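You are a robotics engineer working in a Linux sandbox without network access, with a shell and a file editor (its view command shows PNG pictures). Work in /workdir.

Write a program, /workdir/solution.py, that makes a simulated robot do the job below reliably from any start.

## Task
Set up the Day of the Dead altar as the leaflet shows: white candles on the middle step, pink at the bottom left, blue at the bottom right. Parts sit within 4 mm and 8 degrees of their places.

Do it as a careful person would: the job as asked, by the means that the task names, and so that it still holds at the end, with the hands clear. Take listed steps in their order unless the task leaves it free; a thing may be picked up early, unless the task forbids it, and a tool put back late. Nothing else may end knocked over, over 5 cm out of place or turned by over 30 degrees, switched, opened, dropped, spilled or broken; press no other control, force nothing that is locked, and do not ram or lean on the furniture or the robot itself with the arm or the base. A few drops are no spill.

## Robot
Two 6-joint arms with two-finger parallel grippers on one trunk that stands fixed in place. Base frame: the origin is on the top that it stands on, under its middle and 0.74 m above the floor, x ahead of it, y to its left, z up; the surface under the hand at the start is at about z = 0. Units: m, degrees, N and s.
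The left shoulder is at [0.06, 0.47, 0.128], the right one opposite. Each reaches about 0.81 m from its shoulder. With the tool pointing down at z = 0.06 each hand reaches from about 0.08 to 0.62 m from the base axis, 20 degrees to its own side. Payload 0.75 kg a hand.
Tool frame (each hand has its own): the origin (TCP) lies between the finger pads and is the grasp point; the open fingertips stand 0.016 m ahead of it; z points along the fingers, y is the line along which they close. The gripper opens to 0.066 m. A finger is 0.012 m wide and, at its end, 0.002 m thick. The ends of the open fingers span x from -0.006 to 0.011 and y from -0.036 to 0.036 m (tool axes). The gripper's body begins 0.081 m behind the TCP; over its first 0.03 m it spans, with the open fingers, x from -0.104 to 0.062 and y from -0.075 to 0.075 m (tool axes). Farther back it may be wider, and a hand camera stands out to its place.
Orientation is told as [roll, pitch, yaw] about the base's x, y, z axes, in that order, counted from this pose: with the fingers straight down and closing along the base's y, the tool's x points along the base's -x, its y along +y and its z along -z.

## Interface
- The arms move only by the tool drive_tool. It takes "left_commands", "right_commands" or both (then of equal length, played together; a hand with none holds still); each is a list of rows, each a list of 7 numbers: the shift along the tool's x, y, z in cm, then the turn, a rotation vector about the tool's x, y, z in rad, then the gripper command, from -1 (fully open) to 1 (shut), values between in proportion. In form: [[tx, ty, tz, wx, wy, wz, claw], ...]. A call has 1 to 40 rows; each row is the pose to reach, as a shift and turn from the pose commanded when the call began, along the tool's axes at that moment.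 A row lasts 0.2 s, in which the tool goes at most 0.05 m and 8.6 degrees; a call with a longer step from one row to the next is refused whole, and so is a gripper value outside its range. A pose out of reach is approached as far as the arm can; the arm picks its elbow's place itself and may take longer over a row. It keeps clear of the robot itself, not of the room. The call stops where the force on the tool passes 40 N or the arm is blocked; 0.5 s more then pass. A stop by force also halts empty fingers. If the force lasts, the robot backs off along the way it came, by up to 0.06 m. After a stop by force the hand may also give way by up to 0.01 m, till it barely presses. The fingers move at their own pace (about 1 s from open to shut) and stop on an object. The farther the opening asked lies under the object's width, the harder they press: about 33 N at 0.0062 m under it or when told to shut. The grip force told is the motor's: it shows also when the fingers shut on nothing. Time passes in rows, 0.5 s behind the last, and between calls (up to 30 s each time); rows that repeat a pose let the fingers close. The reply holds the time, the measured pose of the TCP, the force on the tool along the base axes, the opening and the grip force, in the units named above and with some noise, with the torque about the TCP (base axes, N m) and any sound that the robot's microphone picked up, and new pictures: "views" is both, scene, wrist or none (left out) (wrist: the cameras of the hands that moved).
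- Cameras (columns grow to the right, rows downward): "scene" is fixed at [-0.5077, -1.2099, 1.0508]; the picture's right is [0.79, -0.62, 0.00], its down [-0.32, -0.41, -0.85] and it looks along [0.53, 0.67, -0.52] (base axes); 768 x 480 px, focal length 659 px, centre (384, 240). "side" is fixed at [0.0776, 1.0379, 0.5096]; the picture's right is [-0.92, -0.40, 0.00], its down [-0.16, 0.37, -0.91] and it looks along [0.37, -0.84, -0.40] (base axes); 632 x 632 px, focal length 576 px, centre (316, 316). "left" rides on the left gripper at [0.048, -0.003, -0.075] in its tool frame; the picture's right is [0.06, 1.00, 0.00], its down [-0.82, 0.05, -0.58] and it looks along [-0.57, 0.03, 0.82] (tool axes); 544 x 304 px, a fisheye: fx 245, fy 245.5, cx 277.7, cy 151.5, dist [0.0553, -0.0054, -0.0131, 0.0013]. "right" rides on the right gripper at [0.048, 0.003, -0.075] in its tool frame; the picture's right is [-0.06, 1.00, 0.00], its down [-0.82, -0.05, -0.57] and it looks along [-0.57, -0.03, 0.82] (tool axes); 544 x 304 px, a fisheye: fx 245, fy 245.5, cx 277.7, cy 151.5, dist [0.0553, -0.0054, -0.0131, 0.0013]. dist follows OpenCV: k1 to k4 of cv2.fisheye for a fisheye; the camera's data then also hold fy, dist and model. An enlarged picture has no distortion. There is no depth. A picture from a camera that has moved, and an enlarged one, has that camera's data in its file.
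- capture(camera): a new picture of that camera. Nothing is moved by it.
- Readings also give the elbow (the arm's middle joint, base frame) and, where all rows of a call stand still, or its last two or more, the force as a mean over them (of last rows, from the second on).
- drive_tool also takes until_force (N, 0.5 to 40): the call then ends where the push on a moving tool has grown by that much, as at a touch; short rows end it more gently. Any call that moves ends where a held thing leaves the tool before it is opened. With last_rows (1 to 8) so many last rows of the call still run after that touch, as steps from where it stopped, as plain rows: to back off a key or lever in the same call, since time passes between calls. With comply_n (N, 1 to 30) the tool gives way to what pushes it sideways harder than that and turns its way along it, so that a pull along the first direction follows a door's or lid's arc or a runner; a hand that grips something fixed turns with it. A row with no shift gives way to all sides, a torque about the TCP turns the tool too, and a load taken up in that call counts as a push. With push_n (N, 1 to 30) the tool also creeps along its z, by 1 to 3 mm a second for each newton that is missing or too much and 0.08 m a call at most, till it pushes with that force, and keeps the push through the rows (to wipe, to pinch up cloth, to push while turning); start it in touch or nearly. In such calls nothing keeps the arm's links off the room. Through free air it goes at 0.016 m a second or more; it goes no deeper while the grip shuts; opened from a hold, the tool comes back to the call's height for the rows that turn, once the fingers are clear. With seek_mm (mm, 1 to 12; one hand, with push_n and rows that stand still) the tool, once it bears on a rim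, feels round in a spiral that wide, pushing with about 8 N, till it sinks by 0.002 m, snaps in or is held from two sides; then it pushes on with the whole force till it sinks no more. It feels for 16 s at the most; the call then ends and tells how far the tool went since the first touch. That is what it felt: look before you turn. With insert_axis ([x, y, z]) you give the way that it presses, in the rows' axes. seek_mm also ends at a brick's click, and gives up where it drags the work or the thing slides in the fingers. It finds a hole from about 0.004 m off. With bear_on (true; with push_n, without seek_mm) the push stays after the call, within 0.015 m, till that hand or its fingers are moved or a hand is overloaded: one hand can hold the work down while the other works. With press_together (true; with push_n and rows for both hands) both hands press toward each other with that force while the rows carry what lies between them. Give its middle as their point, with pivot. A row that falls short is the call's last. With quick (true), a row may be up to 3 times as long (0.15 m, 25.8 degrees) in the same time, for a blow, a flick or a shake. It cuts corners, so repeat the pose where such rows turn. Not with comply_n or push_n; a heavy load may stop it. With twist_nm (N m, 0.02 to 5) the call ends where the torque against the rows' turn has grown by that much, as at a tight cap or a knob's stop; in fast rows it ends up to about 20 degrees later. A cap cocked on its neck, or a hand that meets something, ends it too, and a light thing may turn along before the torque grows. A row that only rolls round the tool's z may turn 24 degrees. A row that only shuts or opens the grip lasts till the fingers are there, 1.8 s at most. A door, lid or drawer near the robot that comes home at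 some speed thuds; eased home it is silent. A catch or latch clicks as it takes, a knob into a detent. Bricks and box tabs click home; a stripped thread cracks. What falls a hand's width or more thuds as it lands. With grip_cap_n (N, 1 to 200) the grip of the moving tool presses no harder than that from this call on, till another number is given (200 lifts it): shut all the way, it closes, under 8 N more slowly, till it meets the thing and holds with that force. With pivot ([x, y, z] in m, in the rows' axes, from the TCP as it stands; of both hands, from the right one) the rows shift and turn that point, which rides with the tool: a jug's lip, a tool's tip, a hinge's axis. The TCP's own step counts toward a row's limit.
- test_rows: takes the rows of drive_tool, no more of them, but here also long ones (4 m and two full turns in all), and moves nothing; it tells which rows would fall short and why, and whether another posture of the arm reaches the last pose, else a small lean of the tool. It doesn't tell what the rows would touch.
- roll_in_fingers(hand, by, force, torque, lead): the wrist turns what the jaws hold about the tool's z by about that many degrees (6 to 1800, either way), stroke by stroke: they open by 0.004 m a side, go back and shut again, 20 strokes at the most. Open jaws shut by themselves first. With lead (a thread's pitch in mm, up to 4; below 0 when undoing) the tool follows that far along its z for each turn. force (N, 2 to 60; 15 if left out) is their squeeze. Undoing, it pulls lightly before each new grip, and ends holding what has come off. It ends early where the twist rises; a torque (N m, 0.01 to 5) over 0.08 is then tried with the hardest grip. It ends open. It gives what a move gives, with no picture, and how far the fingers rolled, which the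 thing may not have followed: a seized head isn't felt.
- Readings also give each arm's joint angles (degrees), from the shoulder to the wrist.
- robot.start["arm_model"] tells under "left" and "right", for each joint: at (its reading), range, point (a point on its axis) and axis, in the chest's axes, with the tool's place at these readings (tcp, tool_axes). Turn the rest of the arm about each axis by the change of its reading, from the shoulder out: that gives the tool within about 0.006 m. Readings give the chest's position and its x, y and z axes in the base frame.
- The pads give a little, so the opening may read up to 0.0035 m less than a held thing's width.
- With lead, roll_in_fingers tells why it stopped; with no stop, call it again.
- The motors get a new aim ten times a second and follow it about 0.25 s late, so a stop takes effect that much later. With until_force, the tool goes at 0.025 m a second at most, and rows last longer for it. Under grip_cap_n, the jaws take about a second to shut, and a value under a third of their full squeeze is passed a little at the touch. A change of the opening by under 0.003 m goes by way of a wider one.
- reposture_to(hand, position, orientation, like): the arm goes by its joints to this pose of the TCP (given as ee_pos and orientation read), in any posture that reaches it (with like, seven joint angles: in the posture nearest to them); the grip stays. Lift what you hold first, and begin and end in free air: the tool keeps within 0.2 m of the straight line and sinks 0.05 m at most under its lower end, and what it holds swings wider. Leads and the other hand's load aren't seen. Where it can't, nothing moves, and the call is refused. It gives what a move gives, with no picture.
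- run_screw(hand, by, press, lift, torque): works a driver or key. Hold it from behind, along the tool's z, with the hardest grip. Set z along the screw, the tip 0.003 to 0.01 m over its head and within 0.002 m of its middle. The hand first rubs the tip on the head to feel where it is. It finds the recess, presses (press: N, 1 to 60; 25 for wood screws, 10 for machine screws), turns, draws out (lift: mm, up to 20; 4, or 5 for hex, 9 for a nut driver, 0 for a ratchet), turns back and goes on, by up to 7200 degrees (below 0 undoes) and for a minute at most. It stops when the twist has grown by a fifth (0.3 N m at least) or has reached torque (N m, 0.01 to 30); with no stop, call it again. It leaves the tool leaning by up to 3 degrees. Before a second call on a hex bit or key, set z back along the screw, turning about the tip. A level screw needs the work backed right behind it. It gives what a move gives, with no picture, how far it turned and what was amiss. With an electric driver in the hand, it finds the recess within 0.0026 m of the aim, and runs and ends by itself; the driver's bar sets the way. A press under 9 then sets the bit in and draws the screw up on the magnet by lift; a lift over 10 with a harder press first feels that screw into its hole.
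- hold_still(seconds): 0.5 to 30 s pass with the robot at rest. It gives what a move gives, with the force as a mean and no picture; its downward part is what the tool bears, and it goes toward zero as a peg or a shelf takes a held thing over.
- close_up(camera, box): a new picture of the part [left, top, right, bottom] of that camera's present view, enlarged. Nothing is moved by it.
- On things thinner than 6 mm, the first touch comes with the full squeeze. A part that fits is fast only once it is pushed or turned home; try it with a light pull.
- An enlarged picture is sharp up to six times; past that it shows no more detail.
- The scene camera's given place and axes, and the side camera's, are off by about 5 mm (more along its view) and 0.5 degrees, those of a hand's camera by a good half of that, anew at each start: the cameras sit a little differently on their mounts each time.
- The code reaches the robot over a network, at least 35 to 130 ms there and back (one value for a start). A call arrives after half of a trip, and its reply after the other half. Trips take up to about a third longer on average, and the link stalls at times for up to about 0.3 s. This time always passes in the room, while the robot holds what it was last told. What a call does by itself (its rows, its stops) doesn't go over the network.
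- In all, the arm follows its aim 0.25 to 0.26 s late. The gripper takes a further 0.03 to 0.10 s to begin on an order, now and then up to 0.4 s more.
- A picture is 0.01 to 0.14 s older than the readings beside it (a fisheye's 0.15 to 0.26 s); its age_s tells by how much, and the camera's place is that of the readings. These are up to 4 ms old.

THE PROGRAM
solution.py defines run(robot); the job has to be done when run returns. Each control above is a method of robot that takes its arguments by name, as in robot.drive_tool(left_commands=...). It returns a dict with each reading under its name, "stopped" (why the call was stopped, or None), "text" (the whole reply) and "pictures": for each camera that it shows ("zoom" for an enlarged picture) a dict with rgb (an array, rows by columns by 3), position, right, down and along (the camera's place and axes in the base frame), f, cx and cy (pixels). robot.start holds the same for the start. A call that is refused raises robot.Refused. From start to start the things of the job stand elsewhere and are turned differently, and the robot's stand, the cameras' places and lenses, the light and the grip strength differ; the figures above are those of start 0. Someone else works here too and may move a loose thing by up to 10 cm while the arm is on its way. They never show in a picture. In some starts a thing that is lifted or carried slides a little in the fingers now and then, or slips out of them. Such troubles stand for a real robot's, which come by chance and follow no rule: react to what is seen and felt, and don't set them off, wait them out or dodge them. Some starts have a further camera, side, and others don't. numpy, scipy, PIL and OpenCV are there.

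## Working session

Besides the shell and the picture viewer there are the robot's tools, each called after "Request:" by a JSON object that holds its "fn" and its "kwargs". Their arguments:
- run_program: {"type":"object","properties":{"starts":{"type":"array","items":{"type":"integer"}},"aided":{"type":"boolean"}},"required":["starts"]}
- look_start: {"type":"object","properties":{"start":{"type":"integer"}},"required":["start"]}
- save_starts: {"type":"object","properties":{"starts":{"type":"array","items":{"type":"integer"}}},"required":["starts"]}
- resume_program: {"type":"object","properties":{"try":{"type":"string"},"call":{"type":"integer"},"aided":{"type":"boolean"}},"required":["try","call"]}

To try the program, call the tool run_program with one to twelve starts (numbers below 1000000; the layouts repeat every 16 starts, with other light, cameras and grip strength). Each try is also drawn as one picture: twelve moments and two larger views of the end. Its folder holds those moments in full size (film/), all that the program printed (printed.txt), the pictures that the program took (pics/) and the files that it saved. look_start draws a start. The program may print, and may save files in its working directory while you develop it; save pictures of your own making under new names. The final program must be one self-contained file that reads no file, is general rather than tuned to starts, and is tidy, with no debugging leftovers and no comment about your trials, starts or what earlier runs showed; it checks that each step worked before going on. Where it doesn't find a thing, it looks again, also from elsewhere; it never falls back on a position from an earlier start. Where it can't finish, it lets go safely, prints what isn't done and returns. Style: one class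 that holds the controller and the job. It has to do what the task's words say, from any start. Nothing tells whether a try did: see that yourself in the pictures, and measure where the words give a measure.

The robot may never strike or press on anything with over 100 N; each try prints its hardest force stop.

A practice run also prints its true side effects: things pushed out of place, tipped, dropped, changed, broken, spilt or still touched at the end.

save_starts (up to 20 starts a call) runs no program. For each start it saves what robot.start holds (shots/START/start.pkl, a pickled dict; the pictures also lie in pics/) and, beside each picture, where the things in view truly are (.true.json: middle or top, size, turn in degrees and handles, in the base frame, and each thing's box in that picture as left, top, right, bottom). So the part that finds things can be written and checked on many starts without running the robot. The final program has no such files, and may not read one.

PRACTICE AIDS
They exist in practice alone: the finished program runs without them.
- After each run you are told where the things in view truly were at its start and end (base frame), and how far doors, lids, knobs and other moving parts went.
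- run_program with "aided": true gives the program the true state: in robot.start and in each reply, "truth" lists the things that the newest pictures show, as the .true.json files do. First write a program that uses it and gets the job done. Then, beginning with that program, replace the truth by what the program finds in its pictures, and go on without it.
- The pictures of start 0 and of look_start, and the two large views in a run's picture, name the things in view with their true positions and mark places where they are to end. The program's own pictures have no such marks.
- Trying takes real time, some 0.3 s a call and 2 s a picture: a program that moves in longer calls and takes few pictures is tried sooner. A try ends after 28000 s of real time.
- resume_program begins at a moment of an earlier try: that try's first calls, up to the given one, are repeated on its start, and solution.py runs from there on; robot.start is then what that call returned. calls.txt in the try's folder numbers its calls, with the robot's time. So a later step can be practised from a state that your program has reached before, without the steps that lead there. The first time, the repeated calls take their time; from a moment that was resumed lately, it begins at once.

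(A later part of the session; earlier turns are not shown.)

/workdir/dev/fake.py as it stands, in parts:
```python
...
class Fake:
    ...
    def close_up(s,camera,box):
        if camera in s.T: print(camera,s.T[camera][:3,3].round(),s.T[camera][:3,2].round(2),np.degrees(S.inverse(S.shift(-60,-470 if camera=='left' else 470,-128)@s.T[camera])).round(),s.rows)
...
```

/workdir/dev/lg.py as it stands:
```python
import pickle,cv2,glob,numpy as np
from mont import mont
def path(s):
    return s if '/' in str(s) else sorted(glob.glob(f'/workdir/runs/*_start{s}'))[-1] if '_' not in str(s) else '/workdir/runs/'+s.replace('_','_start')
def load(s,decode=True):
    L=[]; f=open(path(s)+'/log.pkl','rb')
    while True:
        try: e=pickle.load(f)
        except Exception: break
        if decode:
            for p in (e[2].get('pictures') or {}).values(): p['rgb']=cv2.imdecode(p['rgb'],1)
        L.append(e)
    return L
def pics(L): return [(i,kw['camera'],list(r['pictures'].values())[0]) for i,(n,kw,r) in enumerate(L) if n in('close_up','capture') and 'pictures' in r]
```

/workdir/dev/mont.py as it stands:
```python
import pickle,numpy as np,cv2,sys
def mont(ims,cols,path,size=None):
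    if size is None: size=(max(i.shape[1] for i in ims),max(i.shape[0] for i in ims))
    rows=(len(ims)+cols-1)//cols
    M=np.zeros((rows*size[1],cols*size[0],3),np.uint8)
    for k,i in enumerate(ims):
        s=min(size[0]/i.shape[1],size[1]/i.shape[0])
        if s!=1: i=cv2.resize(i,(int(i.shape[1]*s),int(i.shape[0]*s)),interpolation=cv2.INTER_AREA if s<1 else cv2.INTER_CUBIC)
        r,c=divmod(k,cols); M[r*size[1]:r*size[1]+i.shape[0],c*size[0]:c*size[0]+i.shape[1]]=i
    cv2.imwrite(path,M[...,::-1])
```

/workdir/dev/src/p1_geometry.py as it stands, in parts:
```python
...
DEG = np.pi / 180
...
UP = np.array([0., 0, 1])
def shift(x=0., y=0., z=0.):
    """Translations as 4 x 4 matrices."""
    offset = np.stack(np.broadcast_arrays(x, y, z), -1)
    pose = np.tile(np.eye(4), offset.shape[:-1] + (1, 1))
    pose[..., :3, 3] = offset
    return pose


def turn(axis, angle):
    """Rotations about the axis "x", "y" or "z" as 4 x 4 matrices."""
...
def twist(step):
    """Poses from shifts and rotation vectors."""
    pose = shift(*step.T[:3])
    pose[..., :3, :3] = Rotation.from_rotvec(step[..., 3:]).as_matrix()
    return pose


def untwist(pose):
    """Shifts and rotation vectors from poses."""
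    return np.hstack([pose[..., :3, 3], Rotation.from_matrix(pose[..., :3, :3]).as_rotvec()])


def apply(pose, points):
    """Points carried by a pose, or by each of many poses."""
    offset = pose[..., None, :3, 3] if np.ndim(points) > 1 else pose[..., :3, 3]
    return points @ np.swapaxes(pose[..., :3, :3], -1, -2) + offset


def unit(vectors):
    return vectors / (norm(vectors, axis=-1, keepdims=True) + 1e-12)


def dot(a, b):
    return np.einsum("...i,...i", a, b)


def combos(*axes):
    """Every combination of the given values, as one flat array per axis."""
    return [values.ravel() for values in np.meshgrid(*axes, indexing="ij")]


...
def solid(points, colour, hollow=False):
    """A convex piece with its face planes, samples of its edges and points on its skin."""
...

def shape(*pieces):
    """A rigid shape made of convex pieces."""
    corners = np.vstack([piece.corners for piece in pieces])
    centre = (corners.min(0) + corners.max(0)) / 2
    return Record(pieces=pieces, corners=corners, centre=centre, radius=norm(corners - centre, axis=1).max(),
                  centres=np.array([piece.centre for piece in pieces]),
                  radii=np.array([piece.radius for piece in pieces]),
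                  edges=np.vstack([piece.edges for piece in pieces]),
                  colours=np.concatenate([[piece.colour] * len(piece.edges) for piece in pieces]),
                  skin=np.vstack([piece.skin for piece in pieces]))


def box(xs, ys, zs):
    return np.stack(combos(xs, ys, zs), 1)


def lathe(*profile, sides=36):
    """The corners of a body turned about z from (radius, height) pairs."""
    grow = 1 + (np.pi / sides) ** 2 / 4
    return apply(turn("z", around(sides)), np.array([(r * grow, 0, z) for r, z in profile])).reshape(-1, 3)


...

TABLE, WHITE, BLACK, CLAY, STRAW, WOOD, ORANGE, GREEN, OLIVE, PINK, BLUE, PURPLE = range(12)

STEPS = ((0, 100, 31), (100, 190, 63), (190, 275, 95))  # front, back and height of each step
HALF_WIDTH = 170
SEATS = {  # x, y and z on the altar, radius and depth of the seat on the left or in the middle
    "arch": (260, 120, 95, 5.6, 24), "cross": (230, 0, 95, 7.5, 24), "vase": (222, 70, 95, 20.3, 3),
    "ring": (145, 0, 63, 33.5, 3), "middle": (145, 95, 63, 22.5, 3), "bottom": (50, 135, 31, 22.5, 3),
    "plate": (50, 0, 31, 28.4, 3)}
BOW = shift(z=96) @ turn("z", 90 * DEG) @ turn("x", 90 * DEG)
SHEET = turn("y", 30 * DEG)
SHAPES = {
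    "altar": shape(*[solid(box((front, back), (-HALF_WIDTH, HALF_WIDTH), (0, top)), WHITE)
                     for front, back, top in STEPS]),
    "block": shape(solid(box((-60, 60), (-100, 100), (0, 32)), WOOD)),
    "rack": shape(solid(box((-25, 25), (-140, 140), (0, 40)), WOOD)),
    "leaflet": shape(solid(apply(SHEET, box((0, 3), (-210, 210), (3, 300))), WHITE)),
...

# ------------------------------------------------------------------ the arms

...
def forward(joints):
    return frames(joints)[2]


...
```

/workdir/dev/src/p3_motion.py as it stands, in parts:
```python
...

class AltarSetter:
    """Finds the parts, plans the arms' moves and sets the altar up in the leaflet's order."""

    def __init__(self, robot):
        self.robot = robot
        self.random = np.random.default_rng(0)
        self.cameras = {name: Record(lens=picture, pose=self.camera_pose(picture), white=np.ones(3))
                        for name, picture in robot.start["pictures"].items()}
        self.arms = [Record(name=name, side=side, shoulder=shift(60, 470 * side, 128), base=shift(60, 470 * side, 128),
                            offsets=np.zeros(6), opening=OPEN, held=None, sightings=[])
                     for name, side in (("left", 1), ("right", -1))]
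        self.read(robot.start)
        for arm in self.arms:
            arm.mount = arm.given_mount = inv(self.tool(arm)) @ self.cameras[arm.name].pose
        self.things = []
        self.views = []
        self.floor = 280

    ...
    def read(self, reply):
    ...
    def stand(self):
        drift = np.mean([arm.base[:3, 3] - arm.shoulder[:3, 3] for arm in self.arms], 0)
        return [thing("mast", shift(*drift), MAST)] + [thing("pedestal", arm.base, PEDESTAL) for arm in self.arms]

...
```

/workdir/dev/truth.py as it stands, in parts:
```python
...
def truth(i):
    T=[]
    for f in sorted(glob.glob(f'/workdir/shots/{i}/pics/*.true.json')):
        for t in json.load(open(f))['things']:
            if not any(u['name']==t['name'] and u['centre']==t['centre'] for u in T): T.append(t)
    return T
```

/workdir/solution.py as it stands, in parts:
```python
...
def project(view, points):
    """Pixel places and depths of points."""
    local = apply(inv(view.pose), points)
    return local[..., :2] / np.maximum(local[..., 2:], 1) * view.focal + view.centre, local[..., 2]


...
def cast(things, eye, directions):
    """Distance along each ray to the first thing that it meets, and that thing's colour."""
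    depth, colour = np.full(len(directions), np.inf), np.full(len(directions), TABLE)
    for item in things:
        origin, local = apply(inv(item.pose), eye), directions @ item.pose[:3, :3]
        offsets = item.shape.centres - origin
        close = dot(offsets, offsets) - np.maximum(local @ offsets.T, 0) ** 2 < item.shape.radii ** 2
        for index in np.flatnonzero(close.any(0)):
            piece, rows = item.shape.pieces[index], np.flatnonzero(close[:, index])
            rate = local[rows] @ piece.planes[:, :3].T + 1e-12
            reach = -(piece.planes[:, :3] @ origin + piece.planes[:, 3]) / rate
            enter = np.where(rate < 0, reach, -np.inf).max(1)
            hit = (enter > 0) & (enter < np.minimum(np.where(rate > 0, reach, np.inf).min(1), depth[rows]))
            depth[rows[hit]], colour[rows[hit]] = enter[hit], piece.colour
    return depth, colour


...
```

View /tmp/a.png

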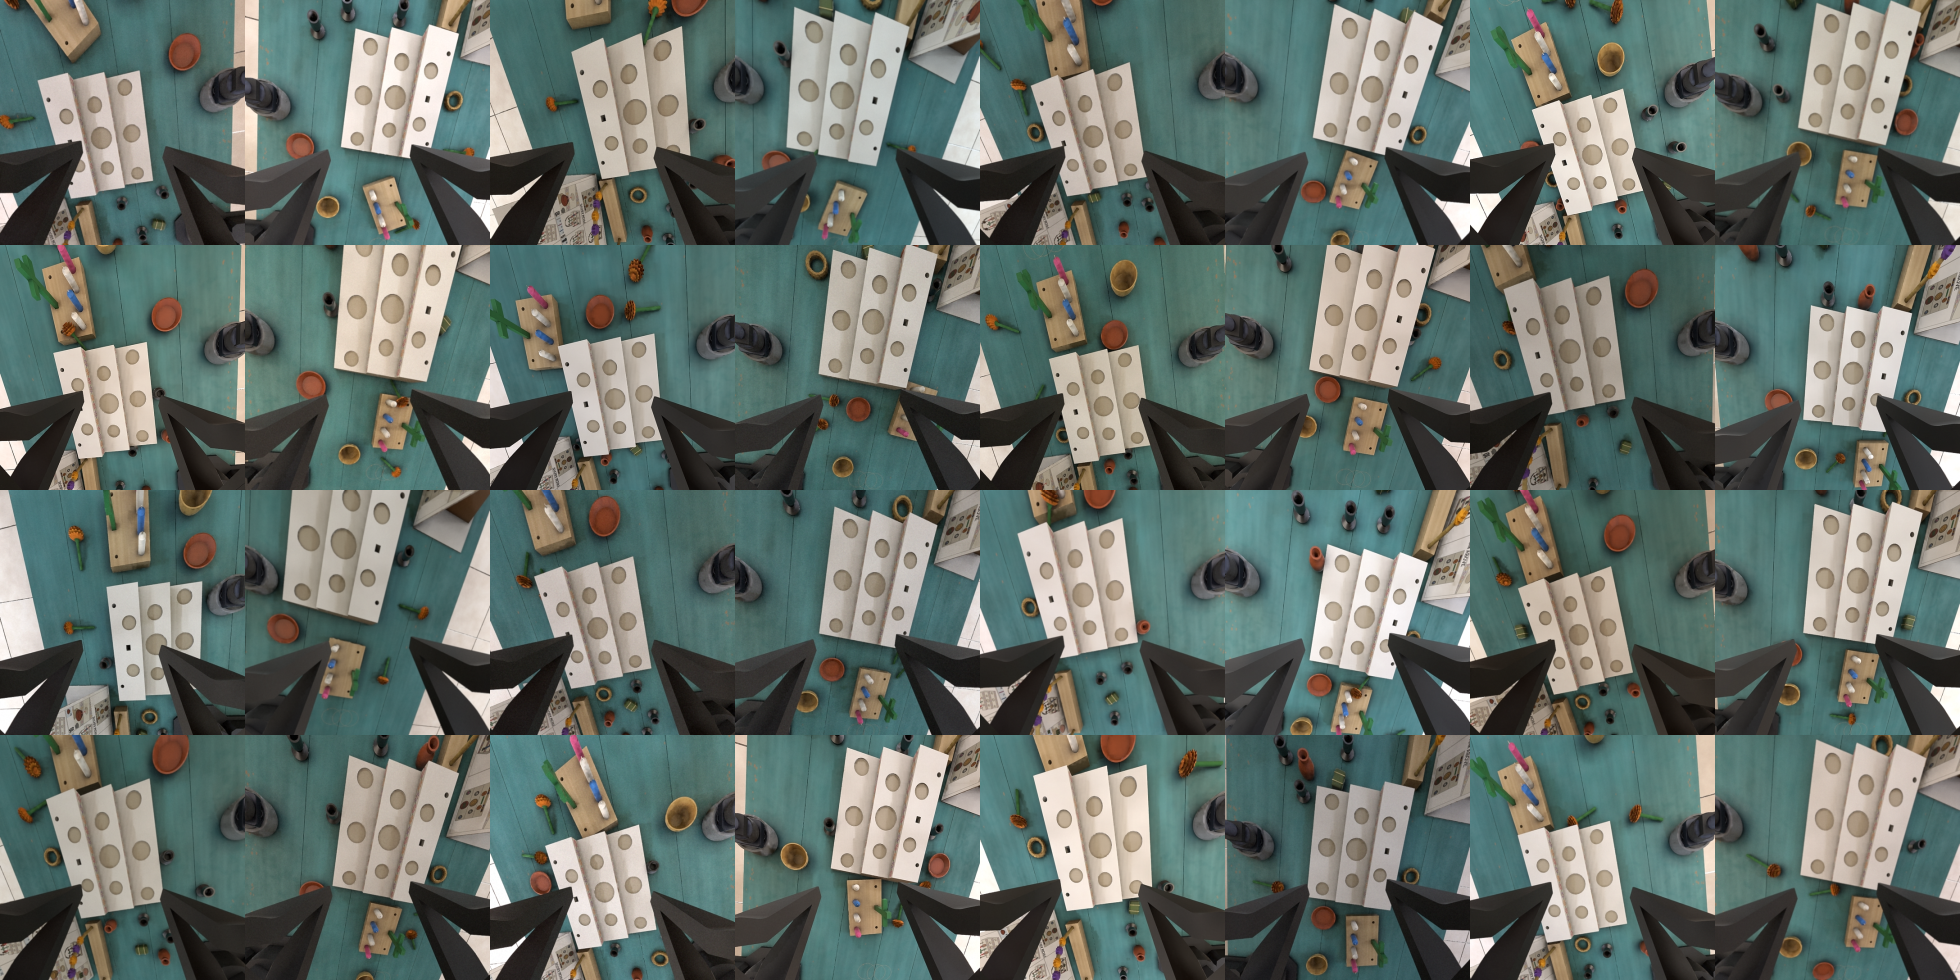

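```bash
cd /workdir/dev/src && python - <<'E'
s=open('p1_geometry.py').read()
s=s.replace('''def shape(*pieces):
    """A rigid shape made of convex pieces."""''','''def shape(*pieces, marks=()):
    """A rigid shape made of convex pieces."""''')
s=s.replace('''edges=np.vstack([piece.edges for piece in pieces]),
                  colours=np.concatenate([[piece.colour] * len(piece.edges) for piece in pieces]),''','''edges=np.vstack([piece.edges for piece in (*pieces, *marks)]),
                  colours=np.concatenate([[piece.colour] * len(piece.edges) for piece in (*pieces, *marks)]),''')
s=s.replace('''def box(xs''','''def mark(corners, colour):
    """The rim of a hollow in a level face, as edges that show from anywhere above it."""
    steps = (np.roll(corners, -1, 0) - corners).repeat(2, 0) / 2
    points = corners.repeat(2, 0) + steps * np.resize([.6, 1.4], len(steps))[:, None]
    outward = np.cross(unit(steps), UP) / 4
    return Record(edges=np.stack([points, steps, outward + UP, outward - UP], 1), colour=colour)


def box(xs''')
s=s.replace("TABLE, WHITE, BLACK, CLAY, STRAW, WOOD, ORANGE, GREEN, OLIVE, PINK, BLUE, PURPLE = range(12)","TABLE, WHITE, BEIGE, BLACK, CLAY, STRAW, WOOD, ORANGE, GREEN, OLIVE, PINK, BLUE, PURPLE = range(13)")
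a=s.index("STEPS = "); b=s.index("BOW = ")
s=s[:a]+'''STEPS = ((0, 100, 31), (100, 190, 63), (190, 275, 95))  # front, back and height of each step
SEATS = {  # the hollows in the altar: x, y and z of the one on the left or in the middle, and its radius
    "arch": (260, 120, 95, 5.6), "vase": (222, 70, 95, 20.3), "middle": (145, 95, 63, 22.5),
    "ring": (145, 0, 63, 33.5), "bottom": (50, 135, 31, 22.5), "plate": (50, 0, 31, 28.4)}
SLOT = np.array([230, 0, 95])
RIMS = [mark(lathe((radius, z), sides=int(radius / 3) + 8) + (x, side, 0), BLACK if name == "arch" else BEIGE)
        for name, (x, y, z, radius) in SEATS.items() for side in {y, -y}]
RIMS.append(mark(SLOT + np.array([(1, 1, 0), (-1, 1, 0), (-1, -1, 0), (1, -1, 0)]) * (6.3, 8.3, 0), BLACK))
'''+s[b:]
s=s.replace('''shape(*[solid(box((front, back), (-HALF_WIDTH, HALF_WIDTH), (0, top)), WHITE)
                     for front, back, top in STEPS]),''','''shape(*[solid(box((front, back), (-170, 170), (0, top)), WHITE) for front, back, top in STEPS], marks=RIMS),''')
s=s.replace('''# ------------------------------------------------------------------ the arms''','''

def lying(form):
    """The pose in which a shape lies on its side, centred over the origin."""
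    poses = turn("y", np.arange(60, 121) * DEG) @ shift(*-form.centre)
    heights = -apply(poses, form.corners)[..., 2].min(1)
    dips = np.flatnonzero((heights[1:-1] <= heights[:-2]) & (heights[1:-1] <= heights[2:])) + 1
    best = dips[heights[dips].argmin()]
    return shift(z=heights[best]) @ poses[best]


# ------------------------------------------------------------------ the arms''').replace("}\n\n\n\ndef lying","}\n\n\ndef lying")
open('p1_geometry.py','w').write(s)
E
cat > p2_vision.py <<'E'
# ------------------------------------------------------------------ pictures

GAZE = 13 * DEG  # angle between the fingers and the middle of a hand camera's free view
WIDE, NEAR = (.18, 0, .84, .5), (.28, 0, .74, .5)  # parts of a hand camera's picture
TONES = np.array([[1 / 3, 1, 0], [1 / 3, -1, 1], [1 / 3, 0, -1]])  # log colour to lightness, redness and yellowness
PALETTE = (  # colour, its mean tones beside the altar's white, and their spreads
    (TABLE, -.72, -.5, .0, .2, .07, .04), (WHITE, -.05, 0, 0, .15, .04, .04), (BEIGE, -.25, .02, .13, .15, .04, .05),
    (BLACK, -1.6, 0, 0, .45, .12, .1), (WOOD, -.4, .15, .3, .25, .06, .08))
LEVELS = np.arange(-3.2, .4, .045)


def colour_table():
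    """For every quantised log colour, the chance that it shows each colour of the palette."""
    tones = (box(LEVELS, LEVELS, LEVELS) @ TONES).astype("f4")
    table = np.zeros((PURPLE + 1, len(tones)), "f4")
    for colour, *numbers in PALETTE:
        error = (tones - np.float32(numbers[:3])) / np.float32(numbers[3:])
        table[colour] += (1 + dot(error, error) / 8) ** -5.5 / np.prod(numbers[3:])
    return table / (table.sum(0) + 1)


SHARES = colour_table()


def thing(kind, pose, form=None):
    return Record(kind=kind, pose=pose, shape=form or SHAPES[kind], placed=False)


def project(view, points):
    """Pixel places and depths of points."""
    local = apply(inv(view.pose), points)
    return local[..., :2] / np.maximum(local[..., 2:], 1) * view.focal + view.centre, local[..., 2]


def rays(view, pixels):
    return unit(np.c_[(pixels - view.centre) / view.focal, np.ones(len(pixels))]) @ view.pose[:3, :3].T


def framed(view, pixels, border=0):
    return ((pixels >= border) & (pixels <= np.subtract(view.rgb.shape[1::-1], border + 1))).all(-1)


def sample(image, pixels):
    return cv2.remap(image, np.clip(pixels, -9, 9999).astype("f4"), None, cv2.INTER_LINEAR,
                     borderMode=cv2.BORDER_REPLICATE)


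def lattice(view, step):
    height, width = view.rgb.shape[:2]
    return np.stack(np.meshgrid(np.arange(0, width, step), np.arange(0, height, step)), -1) + (step - 1) / 2


def log_colour(rgb):
    return np.log(rgb + np.float32(10))


def share(view, rgb, colour):
    """The chance that pixel values of a view show a colour."""
    level = np.clip((log_colour(rgb) - view.white - LEVELS[0]) / (LEVELS[1] - LEVELS[0]) + .5, 0, len(LEVELS) - 1)
    return SHARES[colour, level.astype(int) @ len(LEVELS) ** np.array([2, 1, 0])]


def cast(things, eye, directions):
    """Distance along each ray to the first thing that it meets, and that thing's colour."""
    depth, colour = np.full(len(directions), np.inf), np.full(len(directions), TABLE)
    for item in things:
        origin, local = apply(inv(item.pose), eye), directions @ item.pose[:3, :3]
        offsets = item.shape.centres - origin
        close = dot(offsets, offsets) - np.maximum(local @ offsets.T, 0) ** 2 < item.shape.radii ** 2
        for index in np.flatnonzero(close.any(0)):
            piece, rows = item.shape.pieces[index], np.flatnonzero(close[:, index])
            rate = local[rows] @ piece.planes[:, :3].T + 1e-12
            reach = -(piece.planes[:, :3] @ origin + piece.planes[:, 3]) / rate
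            enter = np.where(rate < 0, reach, -np.inf).max(1)
            hit = (enter > 0) & (enter < np.minimum(np.where(rate > 0, reach, np.inf).min(1), depth[rows]))
            depth[rows[hit]], colour[rows[hit]] = enter[hit], piece.colour
    return depth, colour


def ground(things, places):
    """The height of the highest of things over places on the table."""
    eye = UP * 1e6
    directions = unit(np.c_[places, np.zeros(len(places))] - eye)
    return np.maximum(eye[2] + cast(things, eye, directions)[0] * directions[:, 2], 0)


def depth_map(view, things):
    """A coarse map of the distances to the robot and to things."""
    pixels = lattice(view, 8)
    directions, maps = rays(view, pixels.reshape(-1, 2)), []
    for key, group in [("robot", view.robot)] + [(item.pose.tobytes(), [item]) for item in things]:
        if key not in view.depths:
            depth = np.minimum(cast(group, view.pose[:3, 3], directions)[0], 9999).reshape(pixels.shape[:2]).astype("f4")
            view.depths[key] = cv2.erode(depth, None) if key == "robot" else depth
        maps.append(view.depths[key])
    return np.min(maps, 0)


def outline(view, item, others, limit=400):
    """The points of a thing's outline that a view shows: its own points, pixels, outward normals and colours."""
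    eye, edges = view.pose[:3, 3], item.shape.edges
    sight = apply(inv(item.pose), eye) - edges[:, 0]
    chosen = np.flatnonzero(dot(edges[:, 2], sight) * dot(edges[:, 3], sight) < 0)
    pixels, depth = project(view, apply(item.pose, edges[chosen, 0]))
    chosen = chosen[framed(view, pixels, 4) & (depth > 15)]
    chosen = chosen[::len(chosen) // limit + 1]
    edges, colours = edges[chosen], item.shape.colours[chosen]
    points = apply(item.pose, edges[:, 0])
    pixels, depth = project(view, points)
    along = project(view, apply(item.pose, edges[:, 0] + edges[:, 1] / 50))[0] - pixels
    across = unit(np.cross(edges[:, 1], sight[chosen]))
    across *= np.sign(dot(across, edges[:, 2] + edges[:, 3]))[:, None]
    normals = unit(along[:, ::-1] * (1, -1))
    normals *= np.sign(dot(normals, project(view, apply(item.pose, edges[:, 0] + across / 10))[0] - pixels))[:, None]
    gap = normals * np.maximum(2.5, view.focal / depth)[:, None]
    beyond = rays(view, pixels + gap)
    free = cast([item], eye, beyond)[1] != colours
    hiding, behind = cast(others + view.robot, eye, np.vstack([beyond, rays(view, pixels - gap)]))
    free &= (hiding.reshape(2, -1).min(0) > norm(points - eye, axis=1) - .5) & (behind[:len(free)] != colours)
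    return edges[free, 0], pixels[free], normals[free], colours[free]


def match(view, item, others, reach):
    """Seeks the picture's edges within reach of a thing's outline. Each one found is a plane through the camera."""
    points, pixels, normals, colours = outline(view, item, others)
    if len(points) < 8:
        return None
    grain = np.median(project(view, apply(item.pose, points))[1]) / view.focal
    stride = max(.5, reach / grain / 40)
    steps = np.arange(-8 - int(max(reach / grain, 2) / stride), 1) * stride
    steps = np.r_[steps, -steps[-2::-1]]
    spots, aside = pixels[:, None] + normals[:, None] * steps[:, None], normals[:, None, ::-1] * (1, -1)
    rgb = np.mean([sample(view.rgb, spots + aside * side) for side in (-1, 0, 1)], 0)
    own = share(view, rgb, colours[:, None])
    own = (own[:, :-3] + own[:, 3:]) / 2
    slope = norm(rgb[:, 8:-4] + rgb[:, 7:-5] - rgb[:, 5:-7] - rgb[:, 4:-8], axis=2)
    before, peak, after = slope[:, :-2], slope[:, 1:-1], slope[:, 2:]
    score = ((peak >= before) & (peak > after)) * peak / (peak + 25) * (own[:, :-11] - .8 * own[:, 11:])
    rows, best = np.arange(len(points)), (score * np.exp(-(steps[7:-7] / steps[-1]) ** 2)).argmax(1)
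    before, peak, after = before[rows, best], peak[rows, best], after[rows, best]
    offset = steps[7:-7][best] + stride / 2 * (before - after) / np.minimum(before - 2 * peak + after, -1e-6)
    found = score[rows, best] > .1
    edge, aside = (pixels + normals * offset[:, None])[found], aside[found, 0]
    planes = unit(np.cross(rays(view, edge + aside), rays(view, edge)))
    return Record(points=points[found], planes=planes, levels=planes @ view.pose[:3, 3], sought=len(points),
                  noise=np.full(found.sum(), np.hypot(.4 * grain, .25)),
                  weight=np.full(found.sum(), 1 / (3 + len(points) / 60)))


def fit(views, item, others, spread, reaches=(6, 3, 1.5)):
    """Moves a thing onto its outline in the views, by about spread (shifts and degrees) at the most.

    Returns the share of the outline that the pictures bear out, and the covariance of the pose.
    """
    stiffness = np.diag((np.multiply(spread, (1, 1, 1, DEG, DEG, DEG))) ** -2)
    start, step = item.pose, np.zeros(6)
    pivot = shift(*start[:3, 3])
    for reach in reaches:
        matches = [found for found in (match(view, item, others, reach) for view in views) if found]
        if not matches:
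            return np.nan, inv(stiffness)
        points, planes, levels, noise, weight = [np.concatenate([getattr(found, name) for found in matches])
                                                 for name in ("points", "planes", "levels", "noise", "weight")]
        for scale in np.linspace(reach / 2, reach / 5, 5):
            placed = apply(item.pose, points)
            error = dot(placed, planes) - levels
            rates = np.c_[planes, np.cross(placed - item.pose[:3, 3], planes)]
            weighted = rates.T * weight / noise ** 2 / (1 + error ** 2 / (scale ** 2 + noise ** 2)) ** 2
            information = weighted @ rates + stiffness * (1 + scale ** 2)
            step -= np.linalg.solve(information, weighted @ error + stiffness @ step * (1 + scale ** 2))
            item.pose = pivot @ twist(step) @ inv(pivot) @ start
    return (np.abs(error) < .5 + 2 * noise).sum() / sum(found.sought for found in matches), inv(information)


def sweep(views, form, rest, things, places, heights, yaws):
    """How well a shape that rests on a grid of places explains the views' colours, and at which yaw."""
    step = places[0, 1, 0] - places[0, 0, 0]
    corners = apply(rest, form.corners)
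    half = int((norm(corners[:, :2], axis=1).max() + 15) / step)
    cells = np.stack(np.meshgrid(*[np.arange(-half, half + 1) * step] * 2), -1)
    depths = [depth_map(view, things) for view in views]
    layers = []
    for level in corners[:, 2].max() * np.array([.2, .5, .8]):
        local = apply(inv(rest), np.dstack([cells, np.full(cells.shape[:2], level)]))
        cuts = {}
        for piece in form.pieces:
            inside = (local @ piece.planes[:, :3].T + piece.planes[:, 3]).max(2) < step / 2 - 1.5
            cuts[piece.colour] = cuts.get(piece.colour, False) | inside
        cuts = {colour: inside.astype("f4") for colour, inside in cuts.items() if inside.any()}
        points = np.dstack([places, heights + level])
        votes, total = {colour: 0 for colour in cuts}, .1
        for view, depth in zip(views, depths):
            pixels, ahead = project(view, points)
            distance = norm(points - view.pose[:3, 3], axis=2)
            nearest = cv2.remap(depth, np.float32((pixels - 3.5) / 8), None, cv2.INTER_NEAREST)
            seen = (framed(view, pixels) & (ahead > 15) & (nearest > distance - 3)) * np.minimum(view.focal / distance, 1)
            rgb, total = sample(view.rgb, pixels), total + seen
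            for colour in cuts:
                votes[colour] += seen * share(view, rgb, colour)
        for colour, inside in cuts.items():
            away = cv2.distanceTransform(np.uint8(1 - inside), cv2.DIST_L2, 3) * step
            layers.append((np.float32(votes[colour] / total), inside, np.float32((away > 4) & (away < 10 + step))))
    weights = np.sqrt([inside.sum() for _, inside, _ in layers])
    scores = np.zeros((len(yaws),) + heights.shape, "f4")
    for (votes, inside, band), weight in zip(layers, weights / weights.sum()):
        kernel = weight * (inside / inside.sum() - band / band.sum())
        for score, yaw in zip(scores, yaws):
            turned = cv2.warpAffine(kernel, cv2.getRotationMatrix2D((half, half), -yaw / DEG, 1), kernel.shape)
            score += cv2.filter2D(votes, -1, turned, borderType=cv2.BORDER_REPLICATE)
    return scores.max(0), yaws[scores.argmax(0)]


def area(low, high, step):
    """A grid of places on the table."""
    return np.stack(np.meshgrid(np.arange(low[0], high[0], step), np.arange(low[1], high[1], step)), -1).astype(float)


E
cat > p4_seeing.py <<'E'
    # -------------------------------------------------------------- seeing

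    def aim_view(self, view):
        """Sets a view's camera pose, and the robot that it may show, by what is known of the arms."""
        view.pose, view.robot, view.depths = self.cameras[view.camera].pose, self.stand(), {}
        for arm, (reading, width) in zip(self.arms, view.readings):
            links = self.links(arm, reading + arm.offsets, width)
            if arm.name == view.camera:
                view.pose = links.pop(2).pose @ arm.mount
            view.robot += links

    def picture(self, camera, window):
        """An enlarged view of a part of a camera's picture, given in shares of its size."""
        size = self.cameras[camera].lens["rgb"].shape[1::-1]
        shot = self.robot.close_up(camera=camera, box=np.multiply(window, size * 2).round().astype(int).tolist())
        return self.make_view(camera, shot["pictures"]["zoom"])

    def make_view(self, camera, shot):
        view = Record(camera=camera, rgb=cv2.GaussianBlur(np.asarray(shot["rgb"], "u1"), (0, 0), .6), focal=shot["f"],
                      centre=np.array([shot["cx"], shot["cy"]]) - .5,
                      readings=[(arm.reading, arm.width) for arm in self.arms])
        self.aim_view(view)
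        self.balance(view)
        return view

    def balance(self, view):
        """Finds what white looks like in a view, from the altar and the table top."""
        pixels = lattice(view, 14)
        logs, directions = log_colour(sample(view.rgb, pixels)).reshape(-1, 3), rays(view, pixels.reshape(-1, 2))
        eye, camera = view.pose[:3, 3], self.cameras[view.camera]
        depth = cast(self.things + view.robot, eye, directions)[0]
        spots = (eye + directions * (eye[2] / np.maximum(-directions[:, 2:], .01)))[:, :2]
        if self.altar is None:
            logs = logs[np.isinf(depth) & (np.abs(spots - MIDDLE) < 260).all(1)]
            logs = logs[logs.sum(1).argsort()]
            camera.white = np.median(logs[-len(logs) // 6:], 0)
        else:
            table = np.isinf(depth) & (np.abs(spots - MIDDLE) < (360, 560)).all(1)
            treads = np.isfinite(depth) & (cast([self.altar], eye, directions)[0] == depth)
            treads[treads] = np.isin((eye[2] + directions[treads, 2] * depth[treads]).round(1), np.array(STEPS)[:, 2])
            whites = np.vstack([logs[table] - PALETTE[0][1:4] @ inv(TONES), logs[treads]])
            if len(whites) > 40:
                camera.white = np.median(whites @ TONES, 0) @ inv(TONES)
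        view.white = camera.white.astype("f4")

    def spot_altar(self, view, centre, reach, yaws):
        """The pose of the altar as a view alone would have it."""
        form = SHAPES["altar"]
        rest, places = shift(-form.centre[0]), area(centre - reach - 260, centre + reach + 260, 5)
        scores, turns = sweep([view], form, rest, [], places, np.zeros(places.shape[:2]), yaws)
        best = np.unravel_index(np.where(norm(places - centre, axis=2) < reach, scores, -1).argmax(), scores.shape)
        return shift(*places[best]) @ turn("z", turns[best]) @ rest

    def register(self, view, rough=False):
        """Corrects a view's pose by the altar in it, and learns from that where its camera and arm truly are."""
        altar, others = thing("altar", self.altar.pose), self.others(self.altar)
        if len(outline(view, altar, others)[0]) < 40:
            return False
        if rough:
            yaw = untwist(altar.pose)[5] + np.arange(-10, 11, 2) * DEG
            altar.pose = self.spot_altar(view, apply(altar.pose, altar.shape.centre)[:2], 90, yaw)
            fit([view], altar, others, (30, 30, 30, 8, 8, 8), (14, 9, 6))
        quality, covariance = fit([view], altar, others, (8, 8, 8, 2, 2, 2), (4, 2, 1))
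        if not quality > .55:
            return False
        lever = np.eye(6)
        lever[:3, 3:] = np.cross(altar.pose[:3, 3] - view.pose[:3, 3], np.eye(3))
        seen = inv(view.pose) @ altar.pose
        correction = self.altar.pose @ inv(altar.pose)
        self.cameras[view.camera].pose = view.pose = correction @ view.pose
        for arm, (reading, _) in zip(self.arms, view.readings):
            if arm.name == view.camera:
                weight = np.linalg.cholesky(inv(covariance + lever * ARM_SCATTER ** 2 @ lever.T)).T
                arm.sightings.append((reading, seen, weight))
                self.calibrate(arm)
                self.aim_view(view)
                view.pose = self.altar.pose @ inv(seen)
        return True

    def calibrate(self, arm):
        """Fits an arm's joint offsets, its base and its camera's mount to all its sightings of the altar."""
        readings, seen, weights = map(np.array, zip(*arm.sightings))

        def misfit(scaled):
            errors = scaled * ARM_DOUBT
            arm.offsets, arm.base = errors[:6], arm.shoulder @ twist(errors[6:12])
            arm.mount = arm.given_mount @ twist(errors[12:])
            altars = arm.base @ forward(readings + arm.offsets) @ arm.mount @ seen
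            pivot = shift(*self.altar.pose[:3, 3])
            return np.r_[dot(weights, untwist(inv(pivot) @ altars @ inv(self.altar.pose) @ pivot)[:, None]).ravel(), scaled]

        arm.errors = least_squares(misfit, arm.errors, loss="soft_l1", f_scale=2, max_nfev=30).x
        misfit(arm.errors)

    def others(self, *items):
        return [other for other in self.things if not any(other is item for item in items)]

E
python - <<'E'
s=open('p3_motion.py').read()
s=s.replace('''

class AltarSetter''','''MIDDLE = np.array([330, 40])  # the middle of the working area
ARM_DOUBT = np.r_[np.array([4, 1.5, 1.5, 3.5, 2, 2]) * DEG,  # how far joint readings, base and camera mount may be off
                  25, 25, 2, np.array([.4, .4, .1]) * DEG, 3, 3, 3, np.full(3, .35 * DEG)]
ARM_SCATTER = np.r_[.35, .35, .3, np.full(3, .06 * DEG)]


class AltarSetter''',1).replace("held=None, sightings=[])","held=None, sightings=[], errors=np.zeros(18))").replace("        self.things = []\n","        self.altar = None\n        self.things = []\n").replace("white=np.ones(3)","white=np.full(3, 5.3)")
open('p3_motion.py','w').write(s)
E
cd .. && cat > dv.py <<'E'
import glob,time,sys,os
os.environ.setdefault('OMP_NUM_THREADS','1'); os.environ.setdefault('OPENBLAS_NUM_THREADS','1')
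_src=''.join(open(f).read() for f in sorted(glob.glob('/workdir/dev/src/p*.py')))
_fn='/tmp/cur%d.py'%os.getpid(); open(_fn,'w').write(_src)
exec(compile(_src,_fn,'exec'))
import pickle
import lg
from mont import mont
np.set_printoptions(precision=2,suppress=True,linewidth=220)
cv2.setNumThreads(1)
TRUTH=pickle.load(open('/workdir/dev/truth.pkl','rb'))
def draw(view,things,only=None,z=1):
    im=cv2.resize(view.rgb,None,fx=z,fy=z,interpolation=cv2.INTER_CUBIC)
    for t in only or things:
        for u in (outline(view,t,[o for o in things if o is not t])[1]+.5)*z: im[int(u[1]),int(u[0])]=(255,0,0) if t.kind not in('vase','plate') else (255,255,0)
    return im
def frames_of(s):
    L=lg.load(s); A=AltarSetter(Record(start=L[0][2])); out=[]
    for n,kw,r in L[1:]:
        if 'left_ee_pos' in r: last=r
        if n in('close_up','capture'): out.append((kw['camera'],list(r['pictures'].values())[0],last))
    return A,out
E
cat > t1.py <<'E'
from dv import *
import dv
def calib(s,verbose=True):
    A,F=frames_of(s); V={}; Q=[]
    f0=dv.fit
    def f(*a,**k):
        r=f0(*a,**k); f.q=r[0]; return r
    dv.fit=f
    def mk(i): A.read(F[i][2]); V[i]=A.make_view(*F[i][:2]); return V[i]
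    t=time.time()
    v=mk(4); A.altar=thing('altar',A.spot_altar(v,MIDDLE,250,np.arange(-30,31,2)*DEG)); A.things.append(A.altar)
    for i in [4,12,13,14,15,16,24,25,26,27,1,3]: f.q=0; ok=A.register(mk(i),True); Q.append(f.q)
    for i in [5,6,7,8,9,10,11,17,18,19,20,21,22,23]: f.q=0; A.register(mk(i)); Q.append(f.q)
    mk(0); mk(2)
    for v in V.values(): A.aim_view(v); A.balance(v)
    dv.fit=f0
    if verbose:
        print(s,'%.1fs'%(time.time()-t),(np.array(Q)*100).astype(int))
        for a in A.arms: print('    ',a.offsets/DEG,(a.errors*ARM_DOUBT)[6:9],a.errors[9:11]*.4,a.errors[12:15]*3,a.errors[15:]*.35)
    return A,V
if __name__=='__main__':
    for s in sys.argv[1:]: A,V=calib(s)
    mont([draw(V[i],A.things) for i in (4,12,1,3,8,20)],3,'/tmp/a.png',(544,544))
E
python t1.py 16 17 24
```

```text
16 2.4s [  7  24  15   5  14  19  24  19 100  97   7  83   6   2   6  14   0   3   3  84  75  56  74   0  76  85]
     [0. 0. 0. 0. 0. 0.] [0. 0. 0.] [0. 0.] [0. 0. 0.] [0. 0. 0.]
     [-0.7  -0.17  0.05  2.61 -0.64  2.08] [-78.67  -7.5   -0.07] [0.1  0.15] [-1.55  1.47  1.43] [ 0.21 -0.1   0.02]
17 2.9s [ 8 15  7  6 20  9  6  8 99  5  5 77 10  7  4  2  0  0  1 54 16  3 10  0 17 48]
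     [0. 0. 0. 0. 0. 0.] [0. 0. 0.] [0. 0.] [0. 0. 0.] [0. 0. 0.]
     [ 4.34  0.39  0.02 -1.97  1.03 -2.26] [45.36  7.99  0.05] [-0.05 -0.  ] [ 0.4  -0.17 -0.27] [-0.05  0.04 -0.05]
24 2.4s [97  5 11 47 21 10 13 15 87  6 82  4 20  4  0  7  0  0 14 35  6  0  2  0  2 20]
     [-2.46 -0.08 -0.27 -2.04  0.48  1.3 ] [34.13 -3.02  0.19] [-0.03  0.03] [-0.45  0.15 -0.36] [-0.    0.    0.06]
     [-4.4  -0.13 -0.22 -2.6  -2.7   1.63] [-62.39   9.05  -0.29] [-0.02 -0.03] [-0.37  0.04  0.79] [0.08 0.01 0.07]
```

```bash
cd /workdir/dev && cat > t0.py <<'E'
from dv import *
ims=[]
for s in (16,17):
  A,F=frames_of(s)
  for i in (4,16):
    A.altar=None; A.read(F[i][2]); v=A.make_view(*F[i][:2]); t=thing('altar',A.spot_altar(v,MIDDLE,250,np.arange(-30,31,2)*DEG)); print(untwist(t.pose),v.white)
    ims+=[draw(v,[t]),(np.dstack([share(v,v.rgb,c) for c in (WHITE,BEIGE,TABLE)])*255).astype('u1')]
mont(ims,4,'/tmp/a.png',(400,400))
E
python t0.py
```

```text
[152.5  65.    0.    0.    0.    0. ] [5.42 5.37 5.34]
[147.58  50.2    0.     0.     0.     0.03] [5.57 5.53 5.51]
[138.25  15.63   0.     0.     0.     0.1 ] [5.36 5.31 5.25]
[152.58 100.2    0.     0.     0.     0.03] [5.34 5.36 5.34]
```

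View /tmp/a.png

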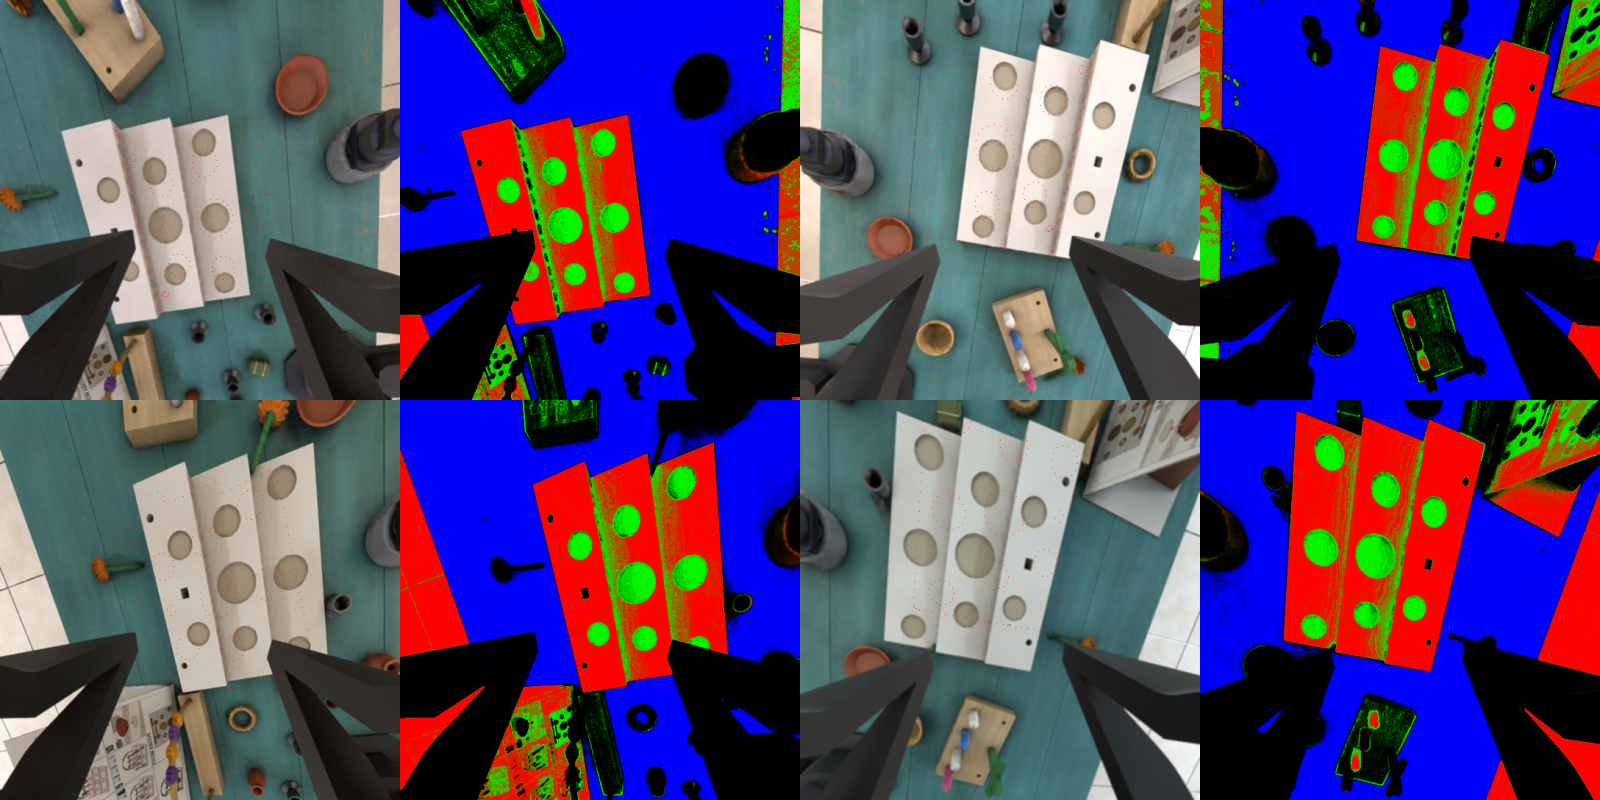

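```bash
cd /workdir/dev && cat > ed.py <<'E'
import re,glob
def sub(old,new,n=1):
    hit=[f for f in sorted(glob.glob('/workdir/dev/src/p*.py')) if old in open(f).read()]
    assert len(hit)==1,(hit,old); s=open(hit[0]).read(); assert n==0 or s.count(old)==n,(s.count(old),old)
    open(hit[0],'w').write(s.replace(old,new))
def put(text,name=None):
    """replace the function or method of that name (default: the first def in text) by text"""
    text=text.strip('\n'); name=name or re.search(r'def (\w+)',text).group(1)
    for f in sorted(glob.glob('/workdir/dev/src/p*.py')):
        L=open(f).read().split('\n')
        for i,l in enumerate(L):
            m=re.match(r'( {0,4})def %s\('%name,l)
            if m:
                j=i+1
                while j<len(L) and (not L[j].strip() or L[j].startswith(m.group(1)+' ')): j+=1
                while not L[j-1].strip(): j-=1
                while L[i-1].strip().startswith('@'): i-=1
                if not text: j+=1 if m.group(1) else 2
                open(f,'w').write('\n'.join(L[:i]+(text.split('\n') if text else [])+L[j:])); return
    raise KeyError(name)
E
python - <<'E'
from ed import *
put('''
def contour(view, item, limit):
    """A thing's contour from a view's place: points, directions along and out of it, and colours, in its own frame."""
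    eye, edges = apply(inv(item.pose), view.pose[:3, 3]), item.shape.edges
    sight = eye - edges[:, 0]
    chosen = np.flatnonzero(dot(edges[:, 2], sight) * dot(edges[:, 3], sight) < 0)
    chosen = chosen[::len(chosen) // limit + 1]
    edges, colours, sight = edges[chosen], item.shape.colours[chosen], sight[chosen]
    outward = unit(np.cross(edges[:, 1], sight))
    outward *= np.sign(dot(outward, edges[:, 2] + edges[:, 3]))[:, None]
    gap = np.maximum(2.5 * norm(sight, axis=1, keepdims=True) / view.focal, 1)
    free = cast([item], view.pose[:3, 3], unit(outward * gap - sight) @ item.pose[:3, :3].T)[1] != colours
    return edges[free, 0], unit(edges[free, 1]), (outward * gap)[free], colours[free]


def outline(view, item, others):
    """The part of a thing's contour that a view shows: its own points, pixels, outward normals and colours."""
    points, along, outward, colours = contour(view, item, 700)
    eye, placed = view.pose[:3, 3], apply(item.pose, np.stack([points, points + along / 9, points + outward, points - outward]))
    pixels, depth = project(view, placed)
    normals = unit((pixels[1] - pixels[0])[:, ::-1] * (1, -1))
    normals *= np.sign(dot(normals, pixels[2] - pixels[0]))[:, None]
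    shown = framed(view, pixels[0], 4) & (depth[0] > 15)
    hiding, behind = cast(others + view.robot, eye, unit(placed[2:, shown].reshape(-1, 3) - eye))
    shown[shown] = ((hiding.reshape(2, -1).min(0) > norm(placed[0, shown] - eye, axis=1) - .5)
                    & (behind[:shown.sum()] != colours[shown]))
    return points[shown], pixels[0, shown], normals[shown], colours[shown]


def search(views, item, poses, blur):
    """The one of many poses near a thing's own at which its contour best follows the views' blurred colours."""
    scores = np.zeros(len(poses))
    for view in views:
        points, _, outward, colours = contour(view, item, 160)
        width = blur * view.focal / norm(apply(item.pose, item.shape.centre) - view.pose[:3, 3])
        for colour in set(colours):
            image = cv2.GaussianBlur(share(view, view.rgb, colour), (0, 0), width * .7)
            inner, outer = [project(view, apply(poses, (points + side * blur * unit(outward))[colours == colour]))[0]
                            for side in (-1, 1)]
            scores += ((sample(image, inner) - sample(image, outer)) * framed(view, outer)).sum(1)
    return poses[scores.argmax()]


def scatter(item, reach, step, yaws):
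    """Poses of a thing shifted over the table and turned about its middle."""
    x, y, yaw = combos(*[np.arange(-reach, reach + 1, step)] * 2, np.array(yaws) * DEG)
    middle = shift(*apply(item.pose, item.shape.centre))
    return shift(x, y) @ middle @ turn("z", yaw) @ inv(middle) @ item.pose
''','outline')
put('','spot_altar')
sub('''            yaw = untwist(altar.pose)[5] + np.arange(-10, 11, 2) * DEG
            altar.pose = self.spot_altar(view, apply(altar.pose, altar.shape.centre)[:2], 90, yaw)
''','''            altar.pose = search([view], altar, scatter(altar, 96, 8, range(-12, 13, 3)), 7)
''')
s=open('t1.py').read().replace("A.altar=thing('altar',A.spot_altar(v,MIDDLE,250,np.arange(-30,31,2)*DEG))","a=A.altar=thing('altar',shift(MIDDLE[0]-137,MIDDLE[1])); a.pose=search([v],a,scatter(a,220,10,range(-20,21,5)),9)"); open('t1.py','w').write(s)
E
python t1.py 16 17 24 25
```

```text
16 3.7s [ 97  96  95 100  98  99  98  99  99  97  63  81  89  85  83  95  73  88  99  88  75  55  73   0  77  86]
     [ 0.78  0.53 -0.14 -2.69  1.82 -2.08] [28.36 -7.03  1.4 ] [-0.08 -0.4 ] [-0.53  2.81  3.42] [-0.17 -0.05 -0.1 ]
     [-0.71 -0.2   0.06  2.6  -0.6   2.07] [ 22.07 -12.33   0.49] [0.09 0.19] [-1.36  1.44  1.96] [ 0.22 -0.11  0.01]
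17 2.5s [ 97  98  99  98  96  99 100 100 100  99  68  77  99  93  52  70   0  10  84  98  84   0  76   0  73  76]
     [-1.27 -0.08  0.07  4.2  -1.6   1.49] [-31.92 -13.15   0.72] [ 0.34 -0.01] [-1.5   2.38  2.71] [0.21 0.04 0.1 ]
     [ 0.83 -0.16  0.11 -2.67  0.26 -0.24] [-25.47  -7.19  -0.28] [-0.13  0.09] [ 0.82 -2.02  1.93] [-0.04  0.05  0.01]
24 2.9s [98 96 94 99 98 84 84 98 89 85 82 66 98 99 73 98  0 92 93 98 81  0  0  0 64 69]
     [-5.16 -0.48 -0.03  0.84 -1.35 -5.16] [39.12 31.86  0.64] [0.23 0.39] [ 0.95 -3.49 -2.39] [ 0.02  0.07 -0.09]
     [-4.56 -0.4   0.14 -1.32 -0.97 -2.64] [-40.07  37.74   0.23] [0.03 0.34] [-2.09 -0.88  0.29] [ 0.03 -0.22 -0.21]
25 2.8s [ 99  98  94 100  98  98  96  99  98  97  78  79  90  89  80  94   0  92  99  86  81   0  67   0  74  83]
     [-0.03  0.   -0.12  0.12  0.94  1.79] [  5.84 -10.4    0.76] [0.07 0.14] [-0.69  0.15  0.32] [-0.25 -0.04  0.04]
     [ 0.95 -0.49  0.18 -2.53 -2.27 -0.2 ] [-3.31 -9.17  0.2 ] [-0.09  0.44] [0.1  1.18 0.96] [0.33 0.47 0.29]
```

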